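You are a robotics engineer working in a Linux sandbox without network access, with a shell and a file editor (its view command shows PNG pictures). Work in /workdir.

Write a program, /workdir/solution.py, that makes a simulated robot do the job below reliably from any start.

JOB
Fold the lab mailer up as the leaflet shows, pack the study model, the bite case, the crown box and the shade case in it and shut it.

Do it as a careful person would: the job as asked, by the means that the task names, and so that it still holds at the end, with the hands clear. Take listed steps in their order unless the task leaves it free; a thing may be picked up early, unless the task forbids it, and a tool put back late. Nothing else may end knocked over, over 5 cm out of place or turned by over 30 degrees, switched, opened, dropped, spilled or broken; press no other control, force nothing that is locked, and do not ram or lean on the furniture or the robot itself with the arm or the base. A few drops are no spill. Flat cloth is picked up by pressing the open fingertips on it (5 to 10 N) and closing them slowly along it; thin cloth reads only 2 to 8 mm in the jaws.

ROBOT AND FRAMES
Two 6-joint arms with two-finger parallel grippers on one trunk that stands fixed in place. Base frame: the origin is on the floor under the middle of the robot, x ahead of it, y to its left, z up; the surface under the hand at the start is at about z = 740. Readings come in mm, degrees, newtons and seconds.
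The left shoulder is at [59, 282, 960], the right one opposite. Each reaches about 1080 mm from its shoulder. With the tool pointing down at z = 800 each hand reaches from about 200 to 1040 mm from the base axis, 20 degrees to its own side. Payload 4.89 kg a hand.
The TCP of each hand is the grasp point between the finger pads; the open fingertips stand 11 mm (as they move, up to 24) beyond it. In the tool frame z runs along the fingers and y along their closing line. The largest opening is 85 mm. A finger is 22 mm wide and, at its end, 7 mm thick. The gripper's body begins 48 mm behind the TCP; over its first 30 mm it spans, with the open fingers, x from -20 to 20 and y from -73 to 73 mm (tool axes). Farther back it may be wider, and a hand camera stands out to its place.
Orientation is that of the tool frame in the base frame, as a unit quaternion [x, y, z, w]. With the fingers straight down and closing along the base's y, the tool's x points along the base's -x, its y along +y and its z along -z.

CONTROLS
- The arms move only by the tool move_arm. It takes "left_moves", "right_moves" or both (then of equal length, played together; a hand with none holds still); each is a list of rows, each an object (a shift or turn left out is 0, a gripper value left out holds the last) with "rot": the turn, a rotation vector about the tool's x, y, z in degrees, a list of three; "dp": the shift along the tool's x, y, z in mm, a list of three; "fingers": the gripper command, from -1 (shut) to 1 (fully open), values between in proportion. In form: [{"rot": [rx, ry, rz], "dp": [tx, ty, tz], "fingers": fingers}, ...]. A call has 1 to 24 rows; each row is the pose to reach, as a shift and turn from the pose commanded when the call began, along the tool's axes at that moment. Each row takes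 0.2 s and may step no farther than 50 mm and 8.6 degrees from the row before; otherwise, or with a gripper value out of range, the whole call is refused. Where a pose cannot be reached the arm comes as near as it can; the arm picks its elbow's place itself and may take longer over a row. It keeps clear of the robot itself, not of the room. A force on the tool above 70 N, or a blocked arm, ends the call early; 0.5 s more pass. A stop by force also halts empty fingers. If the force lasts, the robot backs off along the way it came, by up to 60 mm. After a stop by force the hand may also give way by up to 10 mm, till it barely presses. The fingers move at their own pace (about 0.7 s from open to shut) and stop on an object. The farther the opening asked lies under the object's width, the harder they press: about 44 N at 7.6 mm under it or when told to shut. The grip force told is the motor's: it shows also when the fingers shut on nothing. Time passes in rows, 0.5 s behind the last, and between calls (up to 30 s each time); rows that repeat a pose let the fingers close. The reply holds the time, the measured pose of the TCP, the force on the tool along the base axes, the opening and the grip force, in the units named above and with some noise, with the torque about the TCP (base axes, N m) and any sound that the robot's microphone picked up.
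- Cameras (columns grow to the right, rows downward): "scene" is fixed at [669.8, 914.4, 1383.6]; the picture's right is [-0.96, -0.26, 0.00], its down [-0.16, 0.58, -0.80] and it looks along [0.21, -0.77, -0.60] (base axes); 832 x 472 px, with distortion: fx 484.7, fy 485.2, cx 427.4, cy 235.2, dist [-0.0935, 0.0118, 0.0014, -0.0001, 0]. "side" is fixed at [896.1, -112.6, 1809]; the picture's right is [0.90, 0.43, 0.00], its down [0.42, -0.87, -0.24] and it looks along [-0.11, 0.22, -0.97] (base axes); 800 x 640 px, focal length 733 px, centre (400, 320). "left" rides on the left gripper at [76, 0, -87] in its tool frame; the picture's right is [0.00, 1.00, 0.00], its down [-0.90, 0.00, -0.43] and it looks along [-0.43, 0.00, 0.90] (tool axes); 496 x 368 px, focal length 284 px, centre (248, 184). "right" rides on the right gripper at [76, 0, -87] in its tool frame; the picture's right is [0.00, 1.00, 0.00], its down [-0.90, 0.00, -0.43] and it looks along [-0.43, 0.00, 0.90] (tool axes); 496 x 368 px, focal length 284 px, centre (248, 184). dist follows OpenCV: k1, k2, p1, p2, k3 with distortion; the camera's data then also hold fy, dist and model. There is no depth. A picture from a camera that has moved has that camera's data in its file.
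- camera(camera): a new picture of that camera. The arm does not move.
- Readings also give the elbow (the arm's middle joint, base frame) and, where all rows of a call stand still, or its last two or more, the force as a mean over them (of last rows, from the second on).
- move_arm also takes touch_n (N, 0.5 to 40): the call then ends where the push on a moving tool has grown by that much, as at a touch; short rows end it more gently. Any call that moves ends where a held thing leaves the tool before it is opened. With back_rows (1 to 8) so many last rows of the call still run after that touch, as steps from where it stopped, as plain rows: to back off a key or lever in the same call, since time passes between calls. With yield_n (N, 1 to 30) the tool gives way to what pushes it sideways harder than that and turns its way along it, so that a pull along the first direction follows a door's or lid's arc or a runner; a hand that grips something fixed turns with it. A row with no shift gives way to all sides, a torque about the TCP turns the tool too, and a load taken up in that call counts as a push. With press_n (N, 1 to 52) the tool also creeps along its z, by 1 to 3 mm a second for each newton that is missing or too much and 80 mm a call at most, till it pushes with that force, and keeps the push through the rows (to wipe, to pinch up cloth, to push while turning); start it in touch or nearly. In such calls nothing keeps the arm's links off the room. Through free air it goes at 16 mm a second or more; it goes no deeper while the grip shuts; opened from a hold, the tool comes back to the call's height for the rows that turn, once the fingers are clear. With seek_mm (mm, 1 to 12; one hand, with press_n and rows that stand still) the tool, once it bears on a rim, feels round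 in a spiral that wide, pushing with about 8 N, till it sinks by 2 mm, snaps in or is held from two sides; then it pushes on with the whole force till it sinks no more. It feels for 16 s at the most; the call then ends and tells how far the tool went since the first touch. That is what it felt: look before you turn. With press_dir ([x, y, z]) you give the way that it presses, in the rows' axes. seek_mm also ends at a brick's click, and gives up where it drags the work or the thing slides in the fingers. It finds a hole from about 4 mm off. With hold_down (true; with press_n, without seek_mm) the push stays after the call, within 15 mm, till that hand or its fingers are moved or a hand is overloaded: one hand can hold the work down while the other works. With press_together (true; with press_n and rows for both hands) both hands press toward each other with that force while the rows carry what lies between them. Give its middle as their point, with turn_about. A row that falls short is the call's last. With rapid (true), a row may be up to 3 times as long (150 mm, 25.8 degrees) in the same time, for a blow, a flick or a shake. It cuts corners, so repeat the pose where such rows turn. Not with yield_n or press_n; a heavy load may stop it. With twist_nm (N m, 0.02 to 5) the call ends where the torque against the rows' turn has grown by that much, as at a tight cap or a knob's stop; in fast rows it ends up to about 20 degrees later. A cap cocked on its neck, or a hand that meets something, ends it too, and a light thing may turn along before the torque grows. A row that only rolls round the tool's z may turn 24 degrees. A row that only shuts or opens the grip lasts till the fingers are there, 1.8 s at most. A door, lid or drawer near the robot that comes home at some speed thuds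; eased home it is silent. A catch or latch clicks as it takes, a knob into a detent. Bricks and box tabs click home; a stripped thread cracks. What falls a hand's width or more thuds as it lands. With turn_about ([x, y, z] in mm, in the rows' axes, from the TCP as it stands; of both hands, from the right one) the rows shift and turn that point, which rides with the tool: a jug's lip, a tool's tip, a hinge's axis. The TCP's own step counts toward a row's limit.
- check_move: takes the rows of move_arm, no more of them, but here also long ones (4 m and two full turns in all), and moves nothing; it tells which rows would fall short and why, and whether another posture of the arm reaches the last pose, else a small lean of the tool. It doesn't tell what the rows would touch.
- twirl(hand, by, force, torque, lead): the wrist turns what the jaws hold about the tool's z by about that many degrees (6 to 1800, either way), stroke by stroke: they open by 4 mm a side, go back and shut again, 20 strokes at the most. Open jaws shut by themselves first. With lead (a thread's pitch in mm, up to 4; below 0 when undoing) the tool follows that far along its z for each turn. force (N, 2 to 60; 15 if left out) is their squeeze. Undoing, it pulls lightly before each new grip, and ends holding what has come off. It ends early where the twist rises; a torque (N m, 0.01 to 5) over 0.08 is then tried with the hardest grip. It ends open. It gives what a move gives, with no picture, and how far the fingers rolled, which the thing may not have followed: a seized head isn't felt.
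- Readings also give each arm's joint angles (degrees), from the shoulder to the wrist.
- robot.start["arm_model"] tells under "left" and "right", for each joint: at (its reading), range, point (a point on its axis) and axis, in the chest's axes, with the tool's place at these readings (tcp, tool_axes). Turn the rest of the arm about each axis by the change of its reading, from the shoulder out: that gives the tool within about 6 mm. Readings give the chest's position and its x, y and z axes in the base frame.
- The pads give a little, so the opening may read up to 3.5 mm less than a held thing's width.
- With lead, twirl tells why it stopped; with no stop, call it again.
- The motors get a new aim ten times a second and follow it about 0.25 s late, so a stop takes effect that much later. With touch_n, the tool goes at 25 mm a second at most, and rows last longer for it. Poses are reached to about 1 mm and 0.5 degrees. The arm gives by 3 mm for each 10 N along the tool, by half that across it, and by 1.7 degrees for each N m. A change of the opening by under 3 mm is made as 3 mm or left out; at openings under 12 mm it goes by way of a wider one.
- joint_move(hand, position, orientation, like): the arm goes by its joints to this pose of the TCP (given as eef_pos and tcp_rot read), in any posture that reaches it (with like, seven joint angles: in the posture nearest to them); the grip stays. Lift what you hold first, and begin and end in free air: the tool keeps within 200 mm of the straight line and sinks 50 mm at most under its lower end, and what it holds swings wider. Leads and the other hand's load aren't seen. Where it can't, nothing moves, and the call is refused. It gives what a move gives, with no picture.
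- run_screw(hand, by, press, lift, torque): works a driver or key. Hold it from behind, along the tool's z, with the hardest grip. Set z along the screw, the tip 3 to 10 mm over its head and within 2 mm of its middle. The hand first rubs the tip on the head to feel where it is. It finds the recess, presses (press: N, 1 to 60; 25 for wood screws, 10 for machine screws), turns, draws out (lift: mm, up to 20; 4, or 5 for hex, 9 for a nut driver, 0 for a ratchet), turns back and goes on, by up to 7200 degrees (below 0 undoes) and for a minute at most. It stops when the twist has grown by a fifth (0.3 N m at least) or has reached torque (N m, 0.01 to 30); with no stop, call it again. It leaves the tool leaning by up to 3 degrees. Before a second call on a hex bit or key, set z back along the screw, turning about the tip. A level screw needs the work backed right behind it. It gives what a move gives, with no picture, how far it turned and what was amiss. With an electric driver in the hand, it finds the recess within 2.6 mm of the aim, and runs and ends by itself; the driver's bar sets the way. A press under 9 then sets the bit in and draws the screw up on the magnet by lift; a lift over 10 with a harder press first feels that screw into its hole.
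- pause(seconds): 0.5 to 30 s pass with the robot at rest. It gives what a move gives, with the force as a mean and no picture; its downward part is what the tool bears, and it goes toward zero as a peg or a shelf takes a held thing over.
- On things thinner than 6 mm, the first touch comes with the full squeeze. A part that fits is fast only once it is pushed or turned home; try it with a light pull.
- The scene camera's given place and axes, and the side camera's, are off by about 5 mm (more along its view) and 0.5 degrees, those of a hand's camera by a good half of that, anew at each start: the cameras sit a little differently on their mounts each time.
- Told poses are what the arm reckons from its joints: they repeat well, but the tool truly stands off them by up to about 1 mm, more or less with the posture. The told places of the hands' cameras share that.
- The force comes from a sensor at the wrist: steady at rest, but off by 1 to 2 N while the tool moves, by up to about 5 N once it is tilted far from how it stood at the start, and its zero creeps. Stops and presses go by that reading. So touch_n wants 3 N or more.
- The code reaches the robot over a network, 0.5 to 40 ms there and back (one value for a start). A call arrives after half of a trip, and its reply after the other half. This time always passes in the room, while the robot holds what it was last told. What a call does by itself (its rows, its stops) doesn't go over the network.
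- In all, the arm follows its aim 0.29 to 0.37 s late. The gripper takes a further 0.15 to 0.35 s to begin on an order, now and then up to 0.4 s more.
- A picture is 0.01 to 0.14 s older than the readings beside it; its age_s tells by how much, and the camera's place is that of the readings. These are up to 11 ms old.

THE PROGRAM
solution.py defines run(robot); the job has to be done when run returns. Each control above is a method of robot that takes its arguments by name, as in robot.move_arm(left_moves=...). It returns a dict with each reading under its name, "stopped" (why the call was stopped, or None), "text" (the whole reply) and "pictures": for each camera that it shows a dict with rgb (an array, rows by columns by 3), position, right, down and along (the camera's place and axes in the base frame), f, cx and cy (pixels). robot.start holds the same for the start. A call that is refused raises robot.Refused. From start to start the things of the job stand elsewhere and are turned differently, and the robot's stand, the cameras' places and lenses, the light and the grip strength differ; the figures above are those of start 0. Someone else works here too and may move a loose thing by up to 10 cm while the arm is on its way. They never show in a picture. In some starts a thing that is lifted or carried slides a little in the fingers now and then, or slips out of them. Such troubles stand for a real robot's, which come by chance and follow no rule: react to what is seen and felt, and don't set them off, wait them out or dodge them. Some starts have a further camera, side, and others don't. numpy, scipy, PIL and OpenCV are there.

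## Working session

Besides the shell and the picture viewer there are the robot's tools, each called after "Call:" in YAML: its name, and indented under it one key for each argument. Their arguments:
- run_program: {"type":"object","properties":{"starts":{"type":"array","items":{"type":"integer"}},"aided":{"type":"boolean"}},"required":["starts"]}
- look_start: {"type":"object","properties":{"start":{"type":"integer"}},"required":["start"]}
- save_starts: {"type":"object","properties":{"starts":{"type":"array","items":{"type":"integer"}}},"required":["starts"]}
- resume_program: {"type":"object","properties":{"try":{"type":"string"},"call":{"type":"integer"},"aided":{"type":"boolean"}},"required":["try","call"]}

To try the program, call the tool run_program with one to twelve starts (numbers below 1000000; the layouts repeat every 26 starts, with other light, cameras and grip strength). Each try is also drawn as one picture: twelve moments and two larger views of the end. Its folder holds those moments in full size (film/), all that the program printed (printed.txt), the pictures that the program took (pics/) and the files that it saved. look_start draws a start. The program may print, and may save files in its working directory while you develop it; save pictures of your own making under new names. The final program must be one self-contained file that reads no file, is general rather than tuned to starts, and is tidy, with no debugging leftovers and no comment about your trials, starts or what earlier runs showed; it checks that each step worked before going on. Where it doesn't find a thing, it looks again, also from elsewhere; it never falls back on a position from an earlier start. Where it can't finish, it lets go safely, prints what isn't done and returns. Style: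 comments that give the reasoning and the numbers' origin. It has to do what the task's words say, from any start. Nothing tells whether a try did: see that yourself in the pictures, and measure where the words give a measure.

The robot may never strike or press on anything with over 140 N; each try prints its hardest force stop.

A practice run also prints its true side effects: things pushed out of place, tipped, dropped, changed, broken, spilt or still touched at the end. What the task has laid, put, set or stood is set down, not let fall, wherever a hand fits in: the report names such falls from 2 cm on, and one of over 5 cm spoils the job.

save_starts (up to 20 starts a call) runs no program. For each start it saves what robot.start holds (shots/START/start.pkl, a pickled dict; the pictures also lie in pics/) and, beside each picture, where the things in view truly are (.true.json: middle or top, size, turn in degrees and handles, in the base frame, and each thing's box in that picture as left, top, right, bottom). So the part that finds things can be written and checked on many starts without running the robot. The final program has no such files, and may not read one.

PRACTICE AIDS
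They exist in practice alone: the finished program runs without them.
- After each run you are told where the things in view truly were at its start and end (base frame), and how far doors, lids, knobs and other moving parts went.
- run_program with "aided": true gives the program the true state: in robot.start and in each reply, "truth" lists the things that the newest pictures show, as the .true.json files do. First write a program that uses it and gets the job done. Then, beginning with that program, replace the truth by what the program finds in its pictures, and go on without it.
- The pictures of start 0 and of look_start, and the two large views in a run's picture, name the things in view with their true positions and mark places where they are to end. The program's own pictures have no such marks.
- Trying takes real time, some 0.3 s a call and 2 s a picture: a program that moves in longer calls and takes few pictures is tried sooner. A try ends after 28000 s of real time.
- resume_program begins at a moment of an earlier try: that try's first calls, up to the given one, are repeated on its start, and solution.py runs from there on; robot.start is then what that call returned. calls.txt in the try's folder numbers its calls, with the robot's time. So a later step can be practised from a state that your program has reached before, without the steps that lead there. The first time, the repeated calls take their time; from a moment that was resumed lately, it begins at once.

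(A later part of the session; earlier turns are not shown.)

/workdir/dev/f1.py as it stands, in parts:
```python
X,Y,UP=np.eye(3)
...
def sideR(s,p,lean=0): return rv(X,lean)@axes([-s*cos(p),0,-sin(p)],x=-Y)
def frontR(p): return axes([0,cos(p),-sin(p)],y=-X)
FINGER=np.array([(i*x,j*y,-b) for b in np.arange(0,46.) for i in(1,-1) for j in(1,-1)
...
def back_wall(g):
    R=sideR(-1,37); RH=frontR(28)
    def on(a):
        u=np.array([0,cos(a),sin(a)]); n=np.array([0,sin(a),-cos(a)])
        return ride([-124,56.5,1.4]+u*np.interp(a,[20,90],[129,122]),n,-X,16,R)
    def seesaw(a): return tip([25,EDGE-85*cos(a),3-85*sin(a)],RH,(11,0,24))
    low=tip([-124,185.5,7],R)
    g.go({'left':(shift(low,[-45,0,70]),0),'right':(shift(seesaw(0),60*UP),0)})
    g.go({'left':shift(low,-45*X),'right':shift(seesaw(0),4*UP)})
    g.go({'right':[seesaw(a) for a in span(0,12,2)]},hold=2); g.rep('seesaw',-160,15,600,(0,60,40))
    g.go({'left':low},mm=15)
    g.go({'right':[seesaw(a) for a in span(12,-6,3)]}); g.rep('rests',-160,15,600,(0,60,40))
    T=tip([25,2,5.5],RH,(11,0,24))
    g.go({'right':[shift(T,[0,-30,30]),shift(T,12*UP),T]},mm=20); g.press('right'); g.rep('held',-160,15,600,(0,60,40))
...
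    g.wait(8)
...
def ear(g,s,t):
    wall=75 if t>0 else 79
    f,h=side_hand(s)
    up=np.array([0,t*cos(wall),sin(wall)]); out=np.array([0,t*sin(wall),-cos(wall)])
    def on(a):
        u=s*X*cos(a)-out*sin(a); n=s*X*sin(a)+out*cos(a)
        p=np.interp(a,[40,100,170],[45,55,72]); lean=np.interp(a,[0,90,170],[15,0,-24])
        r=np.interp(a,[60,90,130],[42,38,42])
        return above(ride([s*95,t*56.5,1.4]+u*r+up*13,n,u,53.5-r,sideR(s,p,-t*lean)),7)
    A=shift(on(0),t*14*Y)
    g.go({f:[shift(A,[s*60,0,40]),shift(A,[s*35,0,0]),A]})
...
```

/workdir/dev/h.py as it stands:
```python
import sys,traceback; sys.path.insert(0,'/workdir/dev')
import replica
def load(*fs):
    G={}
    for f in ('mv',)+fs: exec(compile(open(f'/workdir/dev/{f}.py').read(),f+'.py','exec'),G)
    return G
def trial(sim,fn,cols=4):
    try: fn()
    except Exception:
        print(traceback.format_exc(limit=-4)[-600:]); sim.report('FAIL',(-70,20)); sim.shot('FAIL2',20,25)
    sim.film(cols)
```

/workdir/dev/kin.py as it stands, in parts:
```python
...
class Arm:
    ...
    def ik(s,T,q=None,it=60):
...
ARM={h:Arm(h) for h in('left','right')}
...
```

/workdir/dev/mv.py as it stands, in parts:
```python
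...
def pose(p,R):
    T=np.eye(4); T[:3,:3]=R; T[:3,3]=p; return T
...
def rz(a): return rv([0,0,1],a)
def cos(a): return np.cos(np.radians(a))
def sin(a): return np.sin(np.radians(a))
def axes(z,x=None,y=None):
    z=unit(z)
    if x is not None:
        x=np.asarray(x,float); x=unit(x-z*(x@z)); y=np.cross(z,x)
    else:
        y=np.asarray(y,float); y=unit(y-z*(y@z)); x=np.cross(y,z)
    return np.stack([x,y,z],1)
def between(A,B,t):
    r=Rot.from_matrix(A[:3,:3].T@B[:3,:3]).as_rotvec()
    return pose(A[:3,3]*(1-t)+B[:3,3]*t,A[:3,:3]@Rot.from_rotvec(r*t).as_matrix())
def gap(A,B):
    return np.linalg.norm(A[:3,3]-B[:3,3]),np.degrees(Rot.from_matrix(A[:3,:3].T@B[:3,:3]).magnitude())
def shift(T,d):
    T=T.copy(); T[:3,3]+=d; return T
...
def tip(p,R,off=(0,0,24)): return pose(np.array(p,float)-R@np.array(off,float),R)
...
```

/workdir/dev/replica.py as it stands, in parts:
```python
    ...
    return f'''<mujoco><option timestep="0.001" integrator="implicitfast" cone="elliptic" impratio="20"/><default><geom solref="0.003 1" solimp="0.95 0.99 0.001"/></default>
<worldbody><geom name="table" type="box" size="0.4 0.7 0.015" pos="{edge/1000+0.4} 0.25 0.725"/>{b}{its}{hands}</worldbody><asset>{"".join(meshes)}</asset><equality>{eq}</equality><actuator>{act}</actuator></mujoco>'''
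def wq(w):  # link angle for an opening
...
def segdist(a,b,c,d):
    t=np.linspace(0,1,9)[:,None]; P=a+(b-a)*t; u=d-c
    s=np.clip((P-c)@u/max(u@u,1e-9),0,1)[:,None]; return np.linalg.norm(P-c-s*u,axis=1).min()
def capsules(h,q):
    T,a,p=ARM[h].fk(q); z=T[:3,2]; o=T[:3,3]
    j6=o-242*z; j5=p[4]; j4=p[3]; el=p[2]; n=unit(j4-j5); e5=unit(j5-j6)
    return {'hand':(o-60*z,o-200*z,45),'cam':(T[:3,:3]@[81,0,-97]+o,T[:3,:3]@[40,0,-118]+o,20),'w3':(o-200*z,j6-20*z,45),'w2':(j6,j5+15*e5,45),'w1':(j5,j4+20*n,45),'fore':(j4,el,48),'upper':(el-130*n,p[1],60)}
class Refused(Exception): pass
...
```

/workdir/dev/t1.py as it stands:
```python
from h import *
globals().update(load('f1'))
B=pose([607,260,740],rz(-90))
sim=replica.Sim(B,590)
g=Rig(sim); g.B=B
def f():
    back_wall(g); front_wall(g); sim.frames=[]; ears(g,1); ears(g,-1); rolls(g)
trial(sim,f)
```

Call:
resume_program:
  try: "016_start23"
  call: 9
  aided: true

```text
start 23: the program crashed; ended at 24 s after 2 calls; force stops 0; side effects: none; picture: runs/017_start23/film.png
truly, at the start (base frame, mm): lab mailer middle [737.0, 18.0, 741.0], turned -109.0 degrees; study model middle [789.0, -324.0, 759.0], turned -22.0 degrees; lab mailer inside top [741.0, 17.0, 743.0], turned -109.0 degrees; bite case middle [868.0, -357.0, 758.0], turned -22.0 degrees; crown box middle [816.0, -250.0, 756.0], turned -22.0 degrees; shade case middle [896.0, -287.0, 755.0], turned -22.0 degrees; lab mailer front wall middle [655.0, 46.0, 741.0], turned to 0.0 degrees (shut 90.0, open 0.0); lab mailer left front ear middle [695.0, 159.0, 741.0], turned to -0.0 degrees (shut 90.0, open 0.0); lab mailer right front ear middle [618.0, -68.0, 741.0], turned to -0.0 degrees (shut 90.0, open 0.0); lab mailer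 left outer wall middle [779.0, 140.0, 741.0], turned to -0.0 degrees (shut 90.0, open 0.0); lab mailer right inner wall middle [675.0, -168.0, 741.0], turned to 0.0 degrees (shut 90.0, open 0.0); lab mailer left wall top middle [789.0, 172.0, 741.0], turned to 0.0 degrees (shut 90.0, open 0.0); lab mailer left inner wall middle [800.0, 204.0, 741.0], turned to 0.0 degrees (shut 90.0, open 0.0); lab mailer right outer wall middle [696.0, -104.0, 741.0], turned to -0.0 degrees (shut 90.0, open 0.0); lab mailer right wall top middle [685.0, -136.0, 741.0], turned to 0.0 degrees (shut 90.0, open 0.0); lab mailer back wall middle [820.0, -10.0, 741.0], turned to -0.0 degrees (shut 90.0, open 0.0)
truly, at the end (base frame, mm): lab mailer middle [589.0, 258.0, 742.0], turned -90.0 degrees; study model middle [789.0, -324.0, 759.0], turned -22.0 degrees; lab mailer inside top [593.0, 258.0, 743.0], turned -90.0 degrees; bite case middle [868.0, -357.0, 758.0], turned -22.0 degrees; crown box middle [816.0, -250.0, 756.0], turned -22.0 degrees; shade case middle [896.0, -287.0, 755.0], turned -22.0 degrees; lab mailer front wall middle [502.0, 258.0, 741.0], turned to -0.1 degrees (shut 90.0, open 0.0); lab mailer left lid wing middle [762.0, 367.0, 742.0], turned to 0.0 degrees (shut 90.0, open 0.0); lab mailer right front ear middle [503.0, 138.0, 741.0], turned to 0.0 degrees (shut 90.0, open 0.0); lab mailer left back ear middle [675.0, 377.0, 742.0], turned to 0.0 degrees (shut 90.0, open 0.0); lab mailer left front ear middle [504.0, 378.0, 741.0], turned to 0.0 degrees (shut 90.0, open 0.0); lab mailer right outer wall middle [588.0, 129.0, 742.0], turned to -0.0 degrees (shut 90.0, open 0.0); lab mailer right wall top middle [588.0, 95.0, 742.0], turned to 0.0 degrees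 (shut 90.0, open 0.0); lab mailer left inner wall middle [590.0, 454.0, 742.0], turned to -0.0 degrees (shut 90.0, open 0.0); lab mailer left wall top middle [590.0, 421.0, 742.0], turned to 0.0 degrees (shut 90.0, open 0.0); lab mailer lid middle [761.0, 257.0, 741.0], turned to 0.0 degrees (shut 90.0, open 0.0)
truly, parts that move: lab mailer front wall turns from 90 (shut) to 0 (open) degrees: 0 at the start, -0.1 to 0 on the way, -0.1 at the end; lab mailer left front ear turns from 90 (shut) to 0 (open) degrees: -0 at the start, -0 to -0 on the way, 0 at the end; lab mailer right front ear turns from 90 (shut) to 0 (open) degrees: -0 at the start, -0 to -0 on the way, 0 at the end; lab mailer left outer wall turns from 90 (shut) to 0 (open) degrees: -0 at the start, -0 to -0 on the way, 0 at the end; lab mailer right inner wall turns from 90 (shut) to 0 (open) degrees: 0 at the start, 0 to 0 on the way, 0 at the end; lab mailer left wall top turns from 90 (shut) to 0 (open) degrees: 0 at the start, 0 to 0.1 on the way, 0 at the end; lab mailer left inner wall turns from 90 (shut) to 0 (open) degrees: 0 at the start, 0 to 0 on the way, -0 at the end; lab mailer right outer wall turns from 90 (shut) to 0 (open) degrees: -0 at the start, -0 to -0 on the way, -0 at the end
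  SHORT 2 ['right hand out of reach, approached as far as the arm can: row 8 (row 8: the arm would meet the other arm; short by 5.0 mm and 1.0 degrees)']
Traceback (most recent call last):
  File "solution.py", line 197, in run
    back_wall(g); front_wall(g); g.cam('side'); ears(g,1); ears(g,-1); g.cam('side'); g.rep('ears done')
    ~~~~~~~~~^^^
  File "solution.py", line 126, in back_wall
    g.go({'left':(shift(low,[-45,0,70]),0),'right':(shift(seesaw(0),60*UP),0)})
    ~~~~^^^^^^^^^^^^^^^^^^^^^^^^^^^^^^^^^^^^^^^^^^^^^^^^^^^^^^^^^^^^^^^^^^^^^^^
  File "solution.py", line 89, in go
    return s.play(paths,**kw)
           ~~~~~~^^^^^^^^^^^^
  File "solution.py", line 71, in play
    if short: raise SystemError('short')
              ^^^^^^^^^^^^^^^^^^^^^^^^^^
SystemError: short
```

```bash
cd /workdir && python - <<'E'
import sys; sys.path.insert(0,'dev')
from h import *
from replica import capsules,segdist,ARM
globals().update(load('f1'))
B=pose([589,258,740],rz(-90))
R0=axes([0,0,-1],x=[0,-1,0])
a={'left':tip([-156,67,90],R0),'right':tip([156,67,90],R0)}
b={'left':shift(tip([-124,185.5,7],sideR(-1,37)),[-45,0,70]),'right':shift(tip([25,-102,3],frontR(28),(11,0,24)),60*UP)}
print([gap(a[h],b[h]) for h in a])
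for k in range(6,9):
    C={}
    for h in a:
        q=ARM[h].ik(B@between(a[h],b[h],k/8))[0]; C[h]=capsules(h,q)
    d=sorted((round(segdist(*C['left'][i][:2],*C['right'][j][:2])-C['left'][i][2]-C['right'][j][2]),i,j) for i in C['left'] for j in C['right'])
    print(k,d[:3])
print(C)
E
python - <<'E'
import pickle
s=pickle.load(open('/workdir/shots/0/start.pkl','rb'))
print({k:v for k,v in s['arm_model'].items() if k not in('left','right')}); print(s['arm_model']['left'].keys())
import numpy as np
for i in range(26):
    s=pickle.load(open(f'/workdir/shots/{i}/start.pkl','rb')); print(s['chest position'],np.round(s['chest axes'][0],3),s['left_eef_pos'],s['right_eef_pos'])
E
```

```text
[(np.float64(124.84300171475962), np.float64(53.00000000000001)), (np.float64(228.68546525292354), np.float64(62.0))]
6 [(88, 'upper', 'w3'), (102, 'upper', 'w2'), (130, 'upper', 'w1')]
7 [(52, 'upper', 'w3'), (66, 'upper', 'w2'), (99, 'upper', 'hand')]
8 [(20, 'upper', 'w3'), (36, 'upper', 'w2'), (72, 'upper', 'hand')]
{'left': {'hand': (array([774.5, 494.1, 867.6]), array([774.5, 605.9, 951.8]), 45), 'cam': (array([693.5, 523.6, 889.8]), array([734.5, 540.4, 902.5]), 20), 'w3': (array([774.5, 605.9, 951.8]), array([774.5, 655.4, 989.1]), 45), 'w2': (array([774.5, 639.4, 977.1]), array([ 687.4,  594.3, 1037.1]), 45), 'w1': (array([ 698.8,  600.2, 1029.2]), array([ 631.1,  730.7, 1029.3]), 45), 'fore': (array([ 640.3,  712.9, 1029.3]), array([ 346.9,  560.8, 1240.1]), 48), 'upper': (array([ 406.8,  445.4, 1240.1]), array([123.4, 297.5, 960.1]), 60)}, 'right': {'hand': (array([418. , 233. , 852.1]), array([294.4, 233. , 917.9]), 45), 'cam': (array([347.3, 233. , 798. ]), array([348. , 233. , 844.1]), 20), 'w3': (array([294.4, 233. , 917.9]), array([239.6, 233. , 947. ]), 45), 'w2': (array([257.3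, 233. , 937.6]), array([216.7, 157.2, 861.3]), 45), 'w1': (array([222. , 167.1, 871.3]), array([351.6,  97.8, 871.3]), 45), 'fore': (array([333.9, 107.2, 871.3]), array([ 223.6,  -99.2, 1185.8]), 48), 'upper': (array([ 108.9,  -37.9, 1185.8]), array([ -61.8, -354.9,  960.1]), 60)}}
{}
dict_keys(['at', 'range', 'point', 'axis', 'slides', 'tcp', 'tool_axes'])
[-0.1, -0.0, 960.1] [ 1. -0.  0.] [659.5, 279.3, 1039.5] [617.6, -292.5, 1017.9]
[0.1, 0.3, 959.9] [1. 0. 0.] [699.9, 279.1, 1021.2] [557.4, -302.5, 989.6]
[-0.0, -0.1, 960.1] [ 1. -0.  0.] [627.1, 337.6, 1079.0] [516.8, -216.4, 1039.4]
[-0.0, 0.0, 959.8] [ 1. -0.  0.] [675.2, 246.1, 1024.5] [567.0, -247.6, 1012.3]
[-0.2, -0.0, 960.0] [ 1. -0.  0.] [545.2, 130.6, 1034.4] [606.5, -350.6, 1002.6]
[-0.0, -0.1, 959.8] [ 1. -0.  0.] [529.6, 183.2, 1068.0] [648.8, -253.4, 1078.0]
[-0.1, -0.3, 959.9] [ 1. -0.  0.] [602.1, 245.6, 996.3] [663.9, -268.5, 1005.9]
[0.1, 0.1, 959.9] [ 1. -0.  0.] [548.2, 298.8, 1080.9] [530.2, -181.7, 982.9]
[0.1, 0.1, 960.0] [ 1. -0.  0.] [543.7, 135.8, 1068.5] [636.9, -278.7, 1062.6]
[0.0, -0.0, 960.2] [ 1. -0.  0.] [620.4, 249.9, 1038.5] [581.5, -226.3, 1026.3]
[-0.0, -0.1, 959.8] [ 1. -0.  0.] [663.5, 205.4, 1056.4] [533.1, -173.4, 1027.7]
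[-0.1, 0.0, 960.1] [ 1. -0.  0.] [673.6, 350.4, 1011.0] [667.4, -267.0, 1013.4]
[-0.1, -0.2, 960.0] [ 1. -0.  0.] [654.9, 246.8, 988.3] [613.8, -299.6, 1016.6]
[0.0, -0.1, 960.1] [ 1. -0.  0.] [700.3, 223.6, 1012.6] [601.1, -319.8, 1000.1]
[0.1, -0.1, 960.0] [ 1. -0.  0.] [604.2, 364.5, 1081.1] [535.9, -163.8, 1065.2]
[0.3, -0.0, 960.0] [ 1. -0.  0.] [578.0, 256.0, 1041.8] [605.4, -281.5, 1031.0]
[0.0, 0.2, 960.0] [ 1. -0.  0.] [625.6, 355.2, 1001.4] [625.3, -257.4, 1007.1]
[0.0, -0.0, 960.0] [1. 0. 0.] [551.8, 97.4, 1076.0] [587.8, -414.1, 996.4]
[0.1, 0.0, 960.0] [ 1. -0.  0.] [518.4, 213.3, 1058.7] [660.7, -192.3, 1054.8]
[-0.0, -0.1, 959.9] [ 1. -0.  0.] [543.3, 136.5, 976.4] [600.8, -298.1, 1031.3]
[0.1, 0.0, 960.0] [ 1. -0.  0.] [687.9, 277.6, 994.5] [532.3, -175.8, 992.2]
[-0.1, -0.1, 959.9] [ 1. -0.  0.] [535.8, 165.7, 1047.4] [607.4, -386.3, 1069.9]
[-0.1, -0.1, 960.0] [ 1. -0.  0.] [548.0, 120.4, 1035.8] [550.8, -280.3, 1028.4]
[0.1, 0.1, 960.1] [1. 0. 0.] [602.4, 107.1, 1047.3] [494.0, -374.7, 974.6]
[0.0, 0.0, 959.8] [ 1. -0.  0.] [531.6, 176.7, 1067.6] [549.1, -229.8, 1019.2]
[0.0, -0.0, 960.1] [ 1. -0.  0.] [715.6, 258.5, 979.3] [590.0, -278.8, 1025.4]
```

```bash
cd /workdir && python - <<'E'
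s=open('dev/replica.py').read()
s=s.replace("'upper':(el-130*n,p[1],60)","'upper':(el-130*n,p[1],85)")
s=s.replace('''pos="{edge/1000+0.4} 0.25 0.725"/>''','''pos="{edge/1000+0.4} 0.25 0.725"/><geom name="TRAY ZONE" type="box" size="0.2 0.15 0.017" pos="{edge/1000+0.23} {-0.14 if not items else -5} 0.757"/>''')
open('dev/replica.py','w').write(s)
s=open('dev/f1.py').read()
s=s.replace("def frontR(p): return axes([0,cos(p),-sin(p)],y=-X)","def frontR(p,yaw=25): return rz(yaw)@axes([0,cos(p),-sin(p)],y=-X)")
s=s.replace("RH=frontR(28)","RH=frontR(29,22)").replace("tip([25,2,5.5],RH","tip([15,-1,5.5],RH")
s=s.replace("p=np.interp(a,[40,100,170],[45,55,72])","p=np.interp(a,[40,100,170],[50,56,72])").replace("[shift(A,[s*60,0,40]),shift(A,[s*35,0,0]),A]","[shift(A,[s*45,0,45]),shift(A,[s*28,0,8]),A]")
open('dev/f1.py','w').write(s)
E
python dev/t1.py | grep -v "^==" | sed 's/ lid=-*0\/11//; s/ LLW=-*0\/11//'
```

```text
     touch: R pad > front wall 1
     touch: R pad > front wall 0, L backing > L lid wing 0
     touch: L backing > L lid wing 1, R pad > base 23, R camera > front wall 4
     touch: R pad > base 29, R camera > front wall 4, L backing > L lid wing 3
     touch: R pad > base 25, R camera > front wall 3, L backing > L lid wing 1, L pad > L lid wing 4, R housing > lid 1
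     touch: R pad > base 22, R camera > front wall 5, R housing > lid 0, L pad > L lid wing 4
     touch: R pad > base 16, R camera > front wall 5, L pad > base 17
     touch: L pad > base 23, R pad > front wall 19, L backing > base 4
     touch: L pad > base 18, R pad > front wall 11, L backing > base 0
     touch: L pad > base 38, R pad > R back ear 3, R backing > R back ear 2
     touch: L pad > base 39, R backing > R back ear 2, R pad > R back ear 2
     touch: L pad > base 38, R pad > R back ear 2
     touch: L pad > base 40, R pad > R front ear 3, R backing > R front ear 2
     touch: L pad > base 39, R backing > R front ear 3, R pad > R front ear 3
     touch: L pad > base 38, R pad > R front ear 2
     touch: L pad > base 35, R pad > base 39, L pad > L back ear 3, L coupler > L lid wing 5, L backing > L back ear 2
     touch: R pad > base 38, L backing > L back ear 2, L pad > L back ear 3
     touch: R pad > base 39, L pad > L back ear 2, L backing > L back ear 0
     touch: R pad > base 39, L pad > L front ear 3, L backing > L front ear 2
     touch: R pad > base 37, L backing > L front ear 2, L pad > L front ear 3
     touch: R pad > base 40, L pad > L front ear 2
     touch: R pad > base 35, R pad > R front ear 17
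     touch: R pad > R front ear 18, R pad > R back ear 5, R link > R back ear 6
     touch: R pad > R front ear 30, R link > R back ear 4, R pad > R back ear 1
     touch: R pad > R front ear 24, R pad > R back ear 2
     touch: R pad > R front ear 21, R pad > R back ear 3
     touch: R pad > R front ear 32, R pad > R back ear 4
     touch: R pad > R front ear 30, R pad > R back ear 4
     touch: R pad > R front ear 31, R pad > R back ear 2
     touch: R pad > R front ear 32, R pad > R back ear 2, L pad > L front ear 0
     touch: R pad > R front ear 28, R pad > R back ear 2, L pad > L front ear 1
```

```bash
cd /workdir && cat dev/mv.py && cat dev/f1.py && cat dev/x1.py && cat mk.sh
```

```text
import numpy as np, cv2, pickle
from scipy.spatial.transform import Rotation as Rot
np.set_printoptions(precision=1, suppress=True, linewidth=200)
HANDS=('left','right')
def unit(v):
    v=np.asarray(v,float); return v/np.linalg.norm(v)
def pose(p,R):
    T=np.eye(4); T[:3,:3]=R; T[:3,3]=p; return T
def rv(ax,a): return cv2.Rodrigues(unit(ax)*np.radians(a))[0]
def rz(a): return rv([0,0,1],a)
def cos(a): return np.cos(np.radians(a))
def sin(a): return np.sin(np.radians(a))
def axes(z,x=None,y=None):
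    z=unit(z)
    if x is not None:
        x=np.asarray(x,float); x=unit(x-z*(x@z)); y=np.cross(z,x)
    else:
        y=np.asarray(y,float); y=unit(y-z*(y@z)); x=np.cross(y,z)
    return np.stack([x,y,z],1)
def between(A,B,t):
    r=Rot.from_matrix(A[:3,:3].T@B[:3,:3]).as_rotvec()
    return pose(A[:3,3]*(1-t)+B[:3,3]*t,A[:3,:3]@Rot.from_rotvec(r*t).as_matrix())
def gap(A,B):
    return np.linalg.norm(A[:3,3]-B[:3,3]),np.degrees(Rot.from_matrix(A[:3,:3].T@B[:3,:3]).magnitude())
def shift(T,d):
    T=T.copy(); T[:3,3]+=d; return T
def reach(w): return np.sqrt(57.5**2-(w/2-5.8)**2)-33.2
def tip(p,R,off=(0,0,24)): return pose(np.array(p,float)-R@np.array(off,float),R)
CAMR=axes([-0.43,0,0.90],y=[0,1,0])
def look_pose(eye,target,right):
    R=axes(np.array(target,float)-eye,y=right)@CAMR.T
    return pose(np.array(eye,float)-R@np.array([76,0,-87.]),R)
def span(a,b,step): return np.linspace(a,b,int(np.ceil(abs(b-a)/step))+1)
class Rig:
    def __init__(s,robot):
        s.r=robot; s.last=robot.start; s.cmd={h:s.meas(h) for h in HANDS}; s.w={h:s.width(h) for h in HANDS}; s.n=0; s.truth={}; s.take(robot.start); s.B=np.eye(4); s.pressing=set()
    def meas(s,h): return pose(s.last[h+'_eef_pos'],Rot.from_quat(s.last[h+'_tcp_rot']).as_matrix())
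    def width(s,h): return s.last[h+'_grip_width']
    def F(s,h): return s.B[:3,:3].T@s.last[h+'_force']
    def at(s,h): return np.linalg.inv(s.B)@s.cmd[h]
    def take(s,rep):
        if 'left_eef_pos' in rep: s.last=rep
        t=rep.get('truth')
        if t:
            if isinstance(t,dict): t=t.get('things',t)
            for x in t: s.truth[x['name']]=x
        for l in rep.get('text','').split('\n'):
            if 'sound' in l or 'heard' in l: print('   SOUND',s.n,l)
        return rep
    def cam(s,c):
        s.n+=1; return s.take(s.r.camera(camera=c))['pictures'][c]
    def play(s,paths,**kw):
        n=len(next(iter(paths.values())))
        for i in range(0,n,24):
            a={}
            for h,p in paths.items():
                inv=np.linalg.inv(s.cmd[h]); rows=a[h+'_moves']=[]
                for T,w in p[i:i+24]:
                    D=inv@T; row={'dp':D[:3,3].tolist(),'rot':Rot.from_matrix(D[:3,:3]).as_rotvec(degrees=True).tolist()}
                    if abs(w-s.w[h])>.01: row['fingers']=float(np.clip(w/42.5-1,-1,1))
                    rows.append(row); s.w[h]=w
                s.cmd[h]=T
            s.n+=1; rep=s.take(s.r.move_arm(**a,**kw))
            short='out of reach' in rep['text']
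            if short: print('  SHORT',s.n,[l for l in rep['text'].split('\n') if 'out of reach' in l])
            if rep['stopped'] or short or 'press_n' in kw:
                for h in paths: s.cmd[h]=s.meas(h)
                if rep['stopped'] and 'as much as was asked' not in rep['stopped']:
                    print('  STOP',s.n,rep['stopped'])
                    if 'limit' in rep['stopped'] or 'blocked' in rep['stopped']: raise SystemError('force stop')
                if short: raise SystemError('short')
                if rep['stopped']: break
        return rep
    def go(s,ways,mm=40,deg=8,hold=0,**kw):
        """ways: {hand: waypoint or list}; waypoint = pose in box frame, (pose, opening) or opening"""
        ways={h:(t if isinstance(t,list) else [t]) for h,t in ways.items()}
        for h in s.pressing&set(ways):
            s.play({h:[(shift(s.cmd[h],[0,0,z]),s.w[h]) for z in(6,12,18,22,22,22)]}); s.cmd[h]=s.meas(h); s.pressing.remove(h)
        paths={h:[] for h in ways}; cur={h:(s.cmd[h],s.w[h]) for h in ways}
        for k in range(max(map(len,ways.values()))):
            nx={}
            for h,t in ways.items():
                t=t[min(k,len(t)-1)]
                nx[h]=(s.B@t[0],t[1]) if isinstance(t,tuple) else (cur[h][0],t) if np.isscalar(t) else (s.B@t,cur[h][1])
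            n=max(1,*[int(np.ceil(max(np.array(gap(cur[h][0],nx[h][0]))/(mm,deg))-1e-6)) for h in ways])
            for h in ways: paths[h]+=[(between(cur[h][0],nx[h][0],(i+1)/n),nx[h][1]) for i in range(n)]
            cur=nx
        for h in ways: paths[h]+=[paths[h][-1]]*hold
        return s.play(paths,**kw)
    def press(s,h,n=35):
        s.pressing.add(h)
        return s.play({h:[(s.cmd[h],s.w[h])]*4},press_n=n,hold_down=True,press_dir=(s.cmd[h][:3,:3].T@[0,0,-1]).tolist())
    def wait(s,t): s.n+=1; return s.take(s.r.pause(seconds=t))
    def say(s,tag,*hs):
        for h in hs:
            print(f"[{s.n}] {tag} {h} p",(np.linalg.inv(s.B)@s.meas(h))[:3,3],'err',s.B[:3,:3].T@(s.meas(h)[:3,3]-s.cmd[h][:3,3]),'%.1f'%gap(s.meas(h),s.cmd[h])[1],'F',s.F(h),'w',s.width(h),s.last[h+'_grasp_force'])
    def box(s):
        m=s.truth['lab mailer']; c=m['centre']
        return pose([c[0],c[1],740],rz(m['yaw']))
    def rep(s,tag,*view):
        if type(s.r).__name__=='Sim': return s.r.report(tag,view or None)
        m=s.truth['lab mailer']; ab=lambda n:''.join(w[0] for w in n.split()).upper() if ' ' in n else n
        print(f"[{s.n}] {tag} t={s.last['time']:.0f}",m['centre'],m['yaw'],m.get('tilt'),' '.join(f"{ab(n[11:])}={t['now']:.0f}" for n,t in sorted(s.truth.items()) if abs(t.get('now',0))>2.5),'| F',s.F('left'),s.F('right'),s.width('left'),s.width('right'))
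X,Y,UP=np.eye(3)
EDGE=-17
def side_hand(s): return HANDS[::-s]
def sideR(s,p,lean=0): return rv(X,lean)@axes([-s*cos(p),0,-sin(p)],x=-Y)
def frontR(p,yaw=25): return rz(yaw)@axes([0,cos(p),-sin(p)],y=-X)
FINGER=np.array([(i*x,j*y,-b) for b in np.arange(0,46.) for i in(1,-1) for j in(1,-1)
    for x,y in((11,4.4),(7.5,np.interp(b,[0,6.5,8.5],[4.4,10,12])),(17,13)) if x<17 or b>=38])
def ride(point,normal,to_edge,depth,R):
    Q=FINGER@R.T; Q=Q[Q@to_edge<=depth]
    return tip(point+normal*(1.4-(Q@normal).min()),R)
def above(T,z):
    return shift(T,UP*max(0,z-((FINGER+[0,0,24])@T[2,:3]).min()-T[2,3]))
def hold(g,h,x,y,R,n=35):
    T=tip([x,y,5.5-(FINGER@R.T)[:,2].min()],R)
    g.go({h:[(shift(T,(90-T[2,3]+24)*UP),0),shift(T,15*UP),T]}); g.press(h,n)
def back_wall(g):
    R=sideR(-1,37); RH=frontR(29,22)
    def on(a):
        u=np.array([0,cos(a),sin(a)]); n=np.array([0,sin(a),-cos(a)])
        return ride([-124,56.5,1.4]+u*np.interp(a,[20,90],[129,122]),n,-X,16,R)
    def seesaw(a): return tip([25,EDGE-85*cos(a),3-85*sin(a)],RH,(11,0,24))
    low=tip([-124,185.5,7],R)
    g.go({'left':(shift(low,[-45,0,70]),0),'right':(shift(seesaw(0),60*UP),0)})
    g.go({'left':shift(low,-45*X),'right':shift(seesaw(0),4*UP)})
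    g.go({'right':[seesaw(a) for a in span(0,12,2)]},hold=2); g.rep('seesaw',-160,15,600,(0,60,40))
    g.go({'left':low},mm=15)
    g.go({'right':[seesaw(a) for a in span(12,-6,3)]}); g.rep('rests',-160,15,600,(0,60,40))
    T=tip([15,-1,5.5],RH,(11,0,24))
    g.go({'right':[shift(T,[0,-30,30]),shift(T,12*UP),T]},mm=20); g.press('right'); g.rep('held',-160,15,600,(0,60,40))
    g.go({'left':[on(a) for a in span(14,70,6)]}); g.rep('70',-160,15,600,(0,60,80))
    g.go({'left':[on(a) for a in span(70,139,6)]},hold=2); g.rep('135',-170,10,600,(0,0,80))
    g.wait(8)
    g.go({'left':[on(a) for a in span(139,62,10)]+[shift(on(62),-60*X)]}); g.rep('back')
def front_wall(g):
    def on(a):
        u=np.array([0,-cos(a),sin(a)]); n=np.array([0,-sin(a),-cos(a)])
        return ride([24,-56.5,1.4]+u*48,n,u,13,frontR(np.interp(a,[70,135],[28,45])))
    g.go({'right':[shift(g.at('right'),[0,-20,30]),shift(on(-5),[0,-40,70]),shift(on(-5),-40*Y)],'left':[shift(g.at('left'),[0,-200,20])]})
    hold(g,'left',14,18,sideR(-1,44,0))
    g.go({'right':on(-5)}); g.rep('under',-20,20)
    g.go({'right':[on(a) for a in span(-5,138,7)]},hold=2); g.rep('135',-20,20)
    g.wait(8)
    g.go({'right':[on(a) for a in span(138,60,12)]+[shift(on(60),[0,-30,40])]}); g.rep('front')
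def ear(g,s,t):
    wall=75 if t>0 else 79
    f,h=side_hand(s)
    up=np.array([0,t*cos(wall),sin(wall)]); out=np.array([0,t*sin(wall),-cos(wall)])
    def on(a):
        u=s*X*cos(a)-out*sin(a); n=s*X*sin(a)+out*cos(a)
        p=np.interp(a,[40,100,170],[50,56,72]); lean=np.interp(a,[0,90,170],[15,0,-24])
        r=np.interp(a,[60,90,130],[42,38,42])
        return above(ride([s*95,t*56.5,1.4]+u*r+up*13,n,u,53.5-r,sideR(s,p,-t*lean)),7)
    A=shift(on(0),t*14*Y)
    g.go({f:[shift(A,[s*45,0,45]),shift(A,[s*28,0,8]),A]})
    g.go({f:[on(a) for a in span(0,90,9)]}); g.rep('90')
    g.go({f:[on(a) for a in span(90,(168 if t>0 else 163),8)]},hold=3); g.rep('165')
    g.go({f:[on(a) for a in span(160,70,14)]+[shift(on(70),[s*40,0,50])]}); g.rep('ear')
def ears(g,s):
    f,h=side_hand(s)
    g.go({f:(tip([s*190,-60,130],sideR(s,55)),0),h:(tip([-s*60,-20,110],sideR(-s,88,10)),0)})
    hold(g,h,-s*35,5,sideR(-s,82,10))
    ear(g,s,1); ear(g,s,-1)
def jaw(s,p,u,z,w,y=0,lean=9,inner=False):
    return tip([s*u,y,z],sideR(s,p,lean),(0,(s if inner else -s)*w/2,reach(w))),w
def clamp(g,s):
    f,h=side_hand(s); R=sideR(s,90,9)
    at=lambda z,u=95:tip([s*u,1,z],R)
    g.go({f:[(at(90,94),44),at(18,94)]}); g.go({f:[(at(18,94),20),(at(18),0)]},hold=4); g.rep('ears pinched',0,15)
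    g.go({f:at(5)},mm=3,hold=2); g.rep('ears down',0,15)
def roll(g,s):
    f,h=side_hand(s)
    def lift(a):
        u=np.array([s*cos(a),0,sin(a)]); n=np.array([s*sin(a),0,-cos(a)]); r=np.interp(a,[25,90],[114,106])
        R=rz(-s*np.interp(a,[5,40],[12,0]))@sideR(s,np.interp(a,[20,90],[35,25]),np.interp(a,[30,90],[0,9]))
        return ride([s*98.3,np.interp(a,[15,70],[-44,0]),1.4]+u*r,n,u,127-r,R)
    g.go({f:[(shift(lift(-4),[s*35,0,90]),0),shift(lift(-4),s*35*X),lift(-4)]}); g.rep('under',-70,20)
    g.go({f:[lift(a) for a in span(-4,94,6)]}); g.rep('up',-90,25)
    z0=1.4+106; u0=100
    g.go({f:[jaw(s,25,u0,z0,w,inner=True) for w in span(4,52,8)]},hold=2); g.rep('opened',-90,25)
    def over(b):
        p=np.interp(b,[0,60,115],[25,48,90]); r=45
        return jaw(s,p,98.3-r*sin(b)+3*cos(b),62.4+r*cos(b)+3*sin(b),52,inner=True)
    g.go({f:[over(b) for b in span(0,60,7)]}); g.rep('60',-90,25)
    g.go({f:[jaw(s,p,100.5,48,52) for p in span(50,90,6)]}); g.rep('vertical',-90,35)
    g.go({f:[jaw(s,90,100,z,w) for z,w in zip(np.linspace(48,28,7),np.linspace(52,34,7))]},mm=2.5); g.rep('down',-90,35)
    g.go({f:[jaw(s,90,100,28,w) for w in span(34,16,3)]},mm=1,hold=2); g.rep('16',-90,35)
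    g.go({f:jaw(s,90,98,28,6)},hold=5); g.rep('shut',-90,35)

def rolls(g):
    g.go({'right':shift(g.at('right'),85*UP),'left':(tip([-200,-44,110],sideR(-1,45)),0)})
    clamp(g,1); roll(g,-1)
def run(robot):
    g=Rig(robot); g.cam('side'); g.B=g.box()
    back_wall(g); front_wall(g); g.cam('side'); ears(g,1); ears(g,-1); g.cam('side'); g.rep('ears done')
    rolls(g); g.cam('left'); g.go({'left':30},hold=3); g.rep('open')
    g.go({'left':shift(g.at('left'),100*UP)}); g.cam('left'); g.cam('side'); g.rep('end')
#!/bin/bash
cd /workdir; (cat dev/mv.py; for f in "$@"; do cat dev/$f.py; done) > solution.py
```

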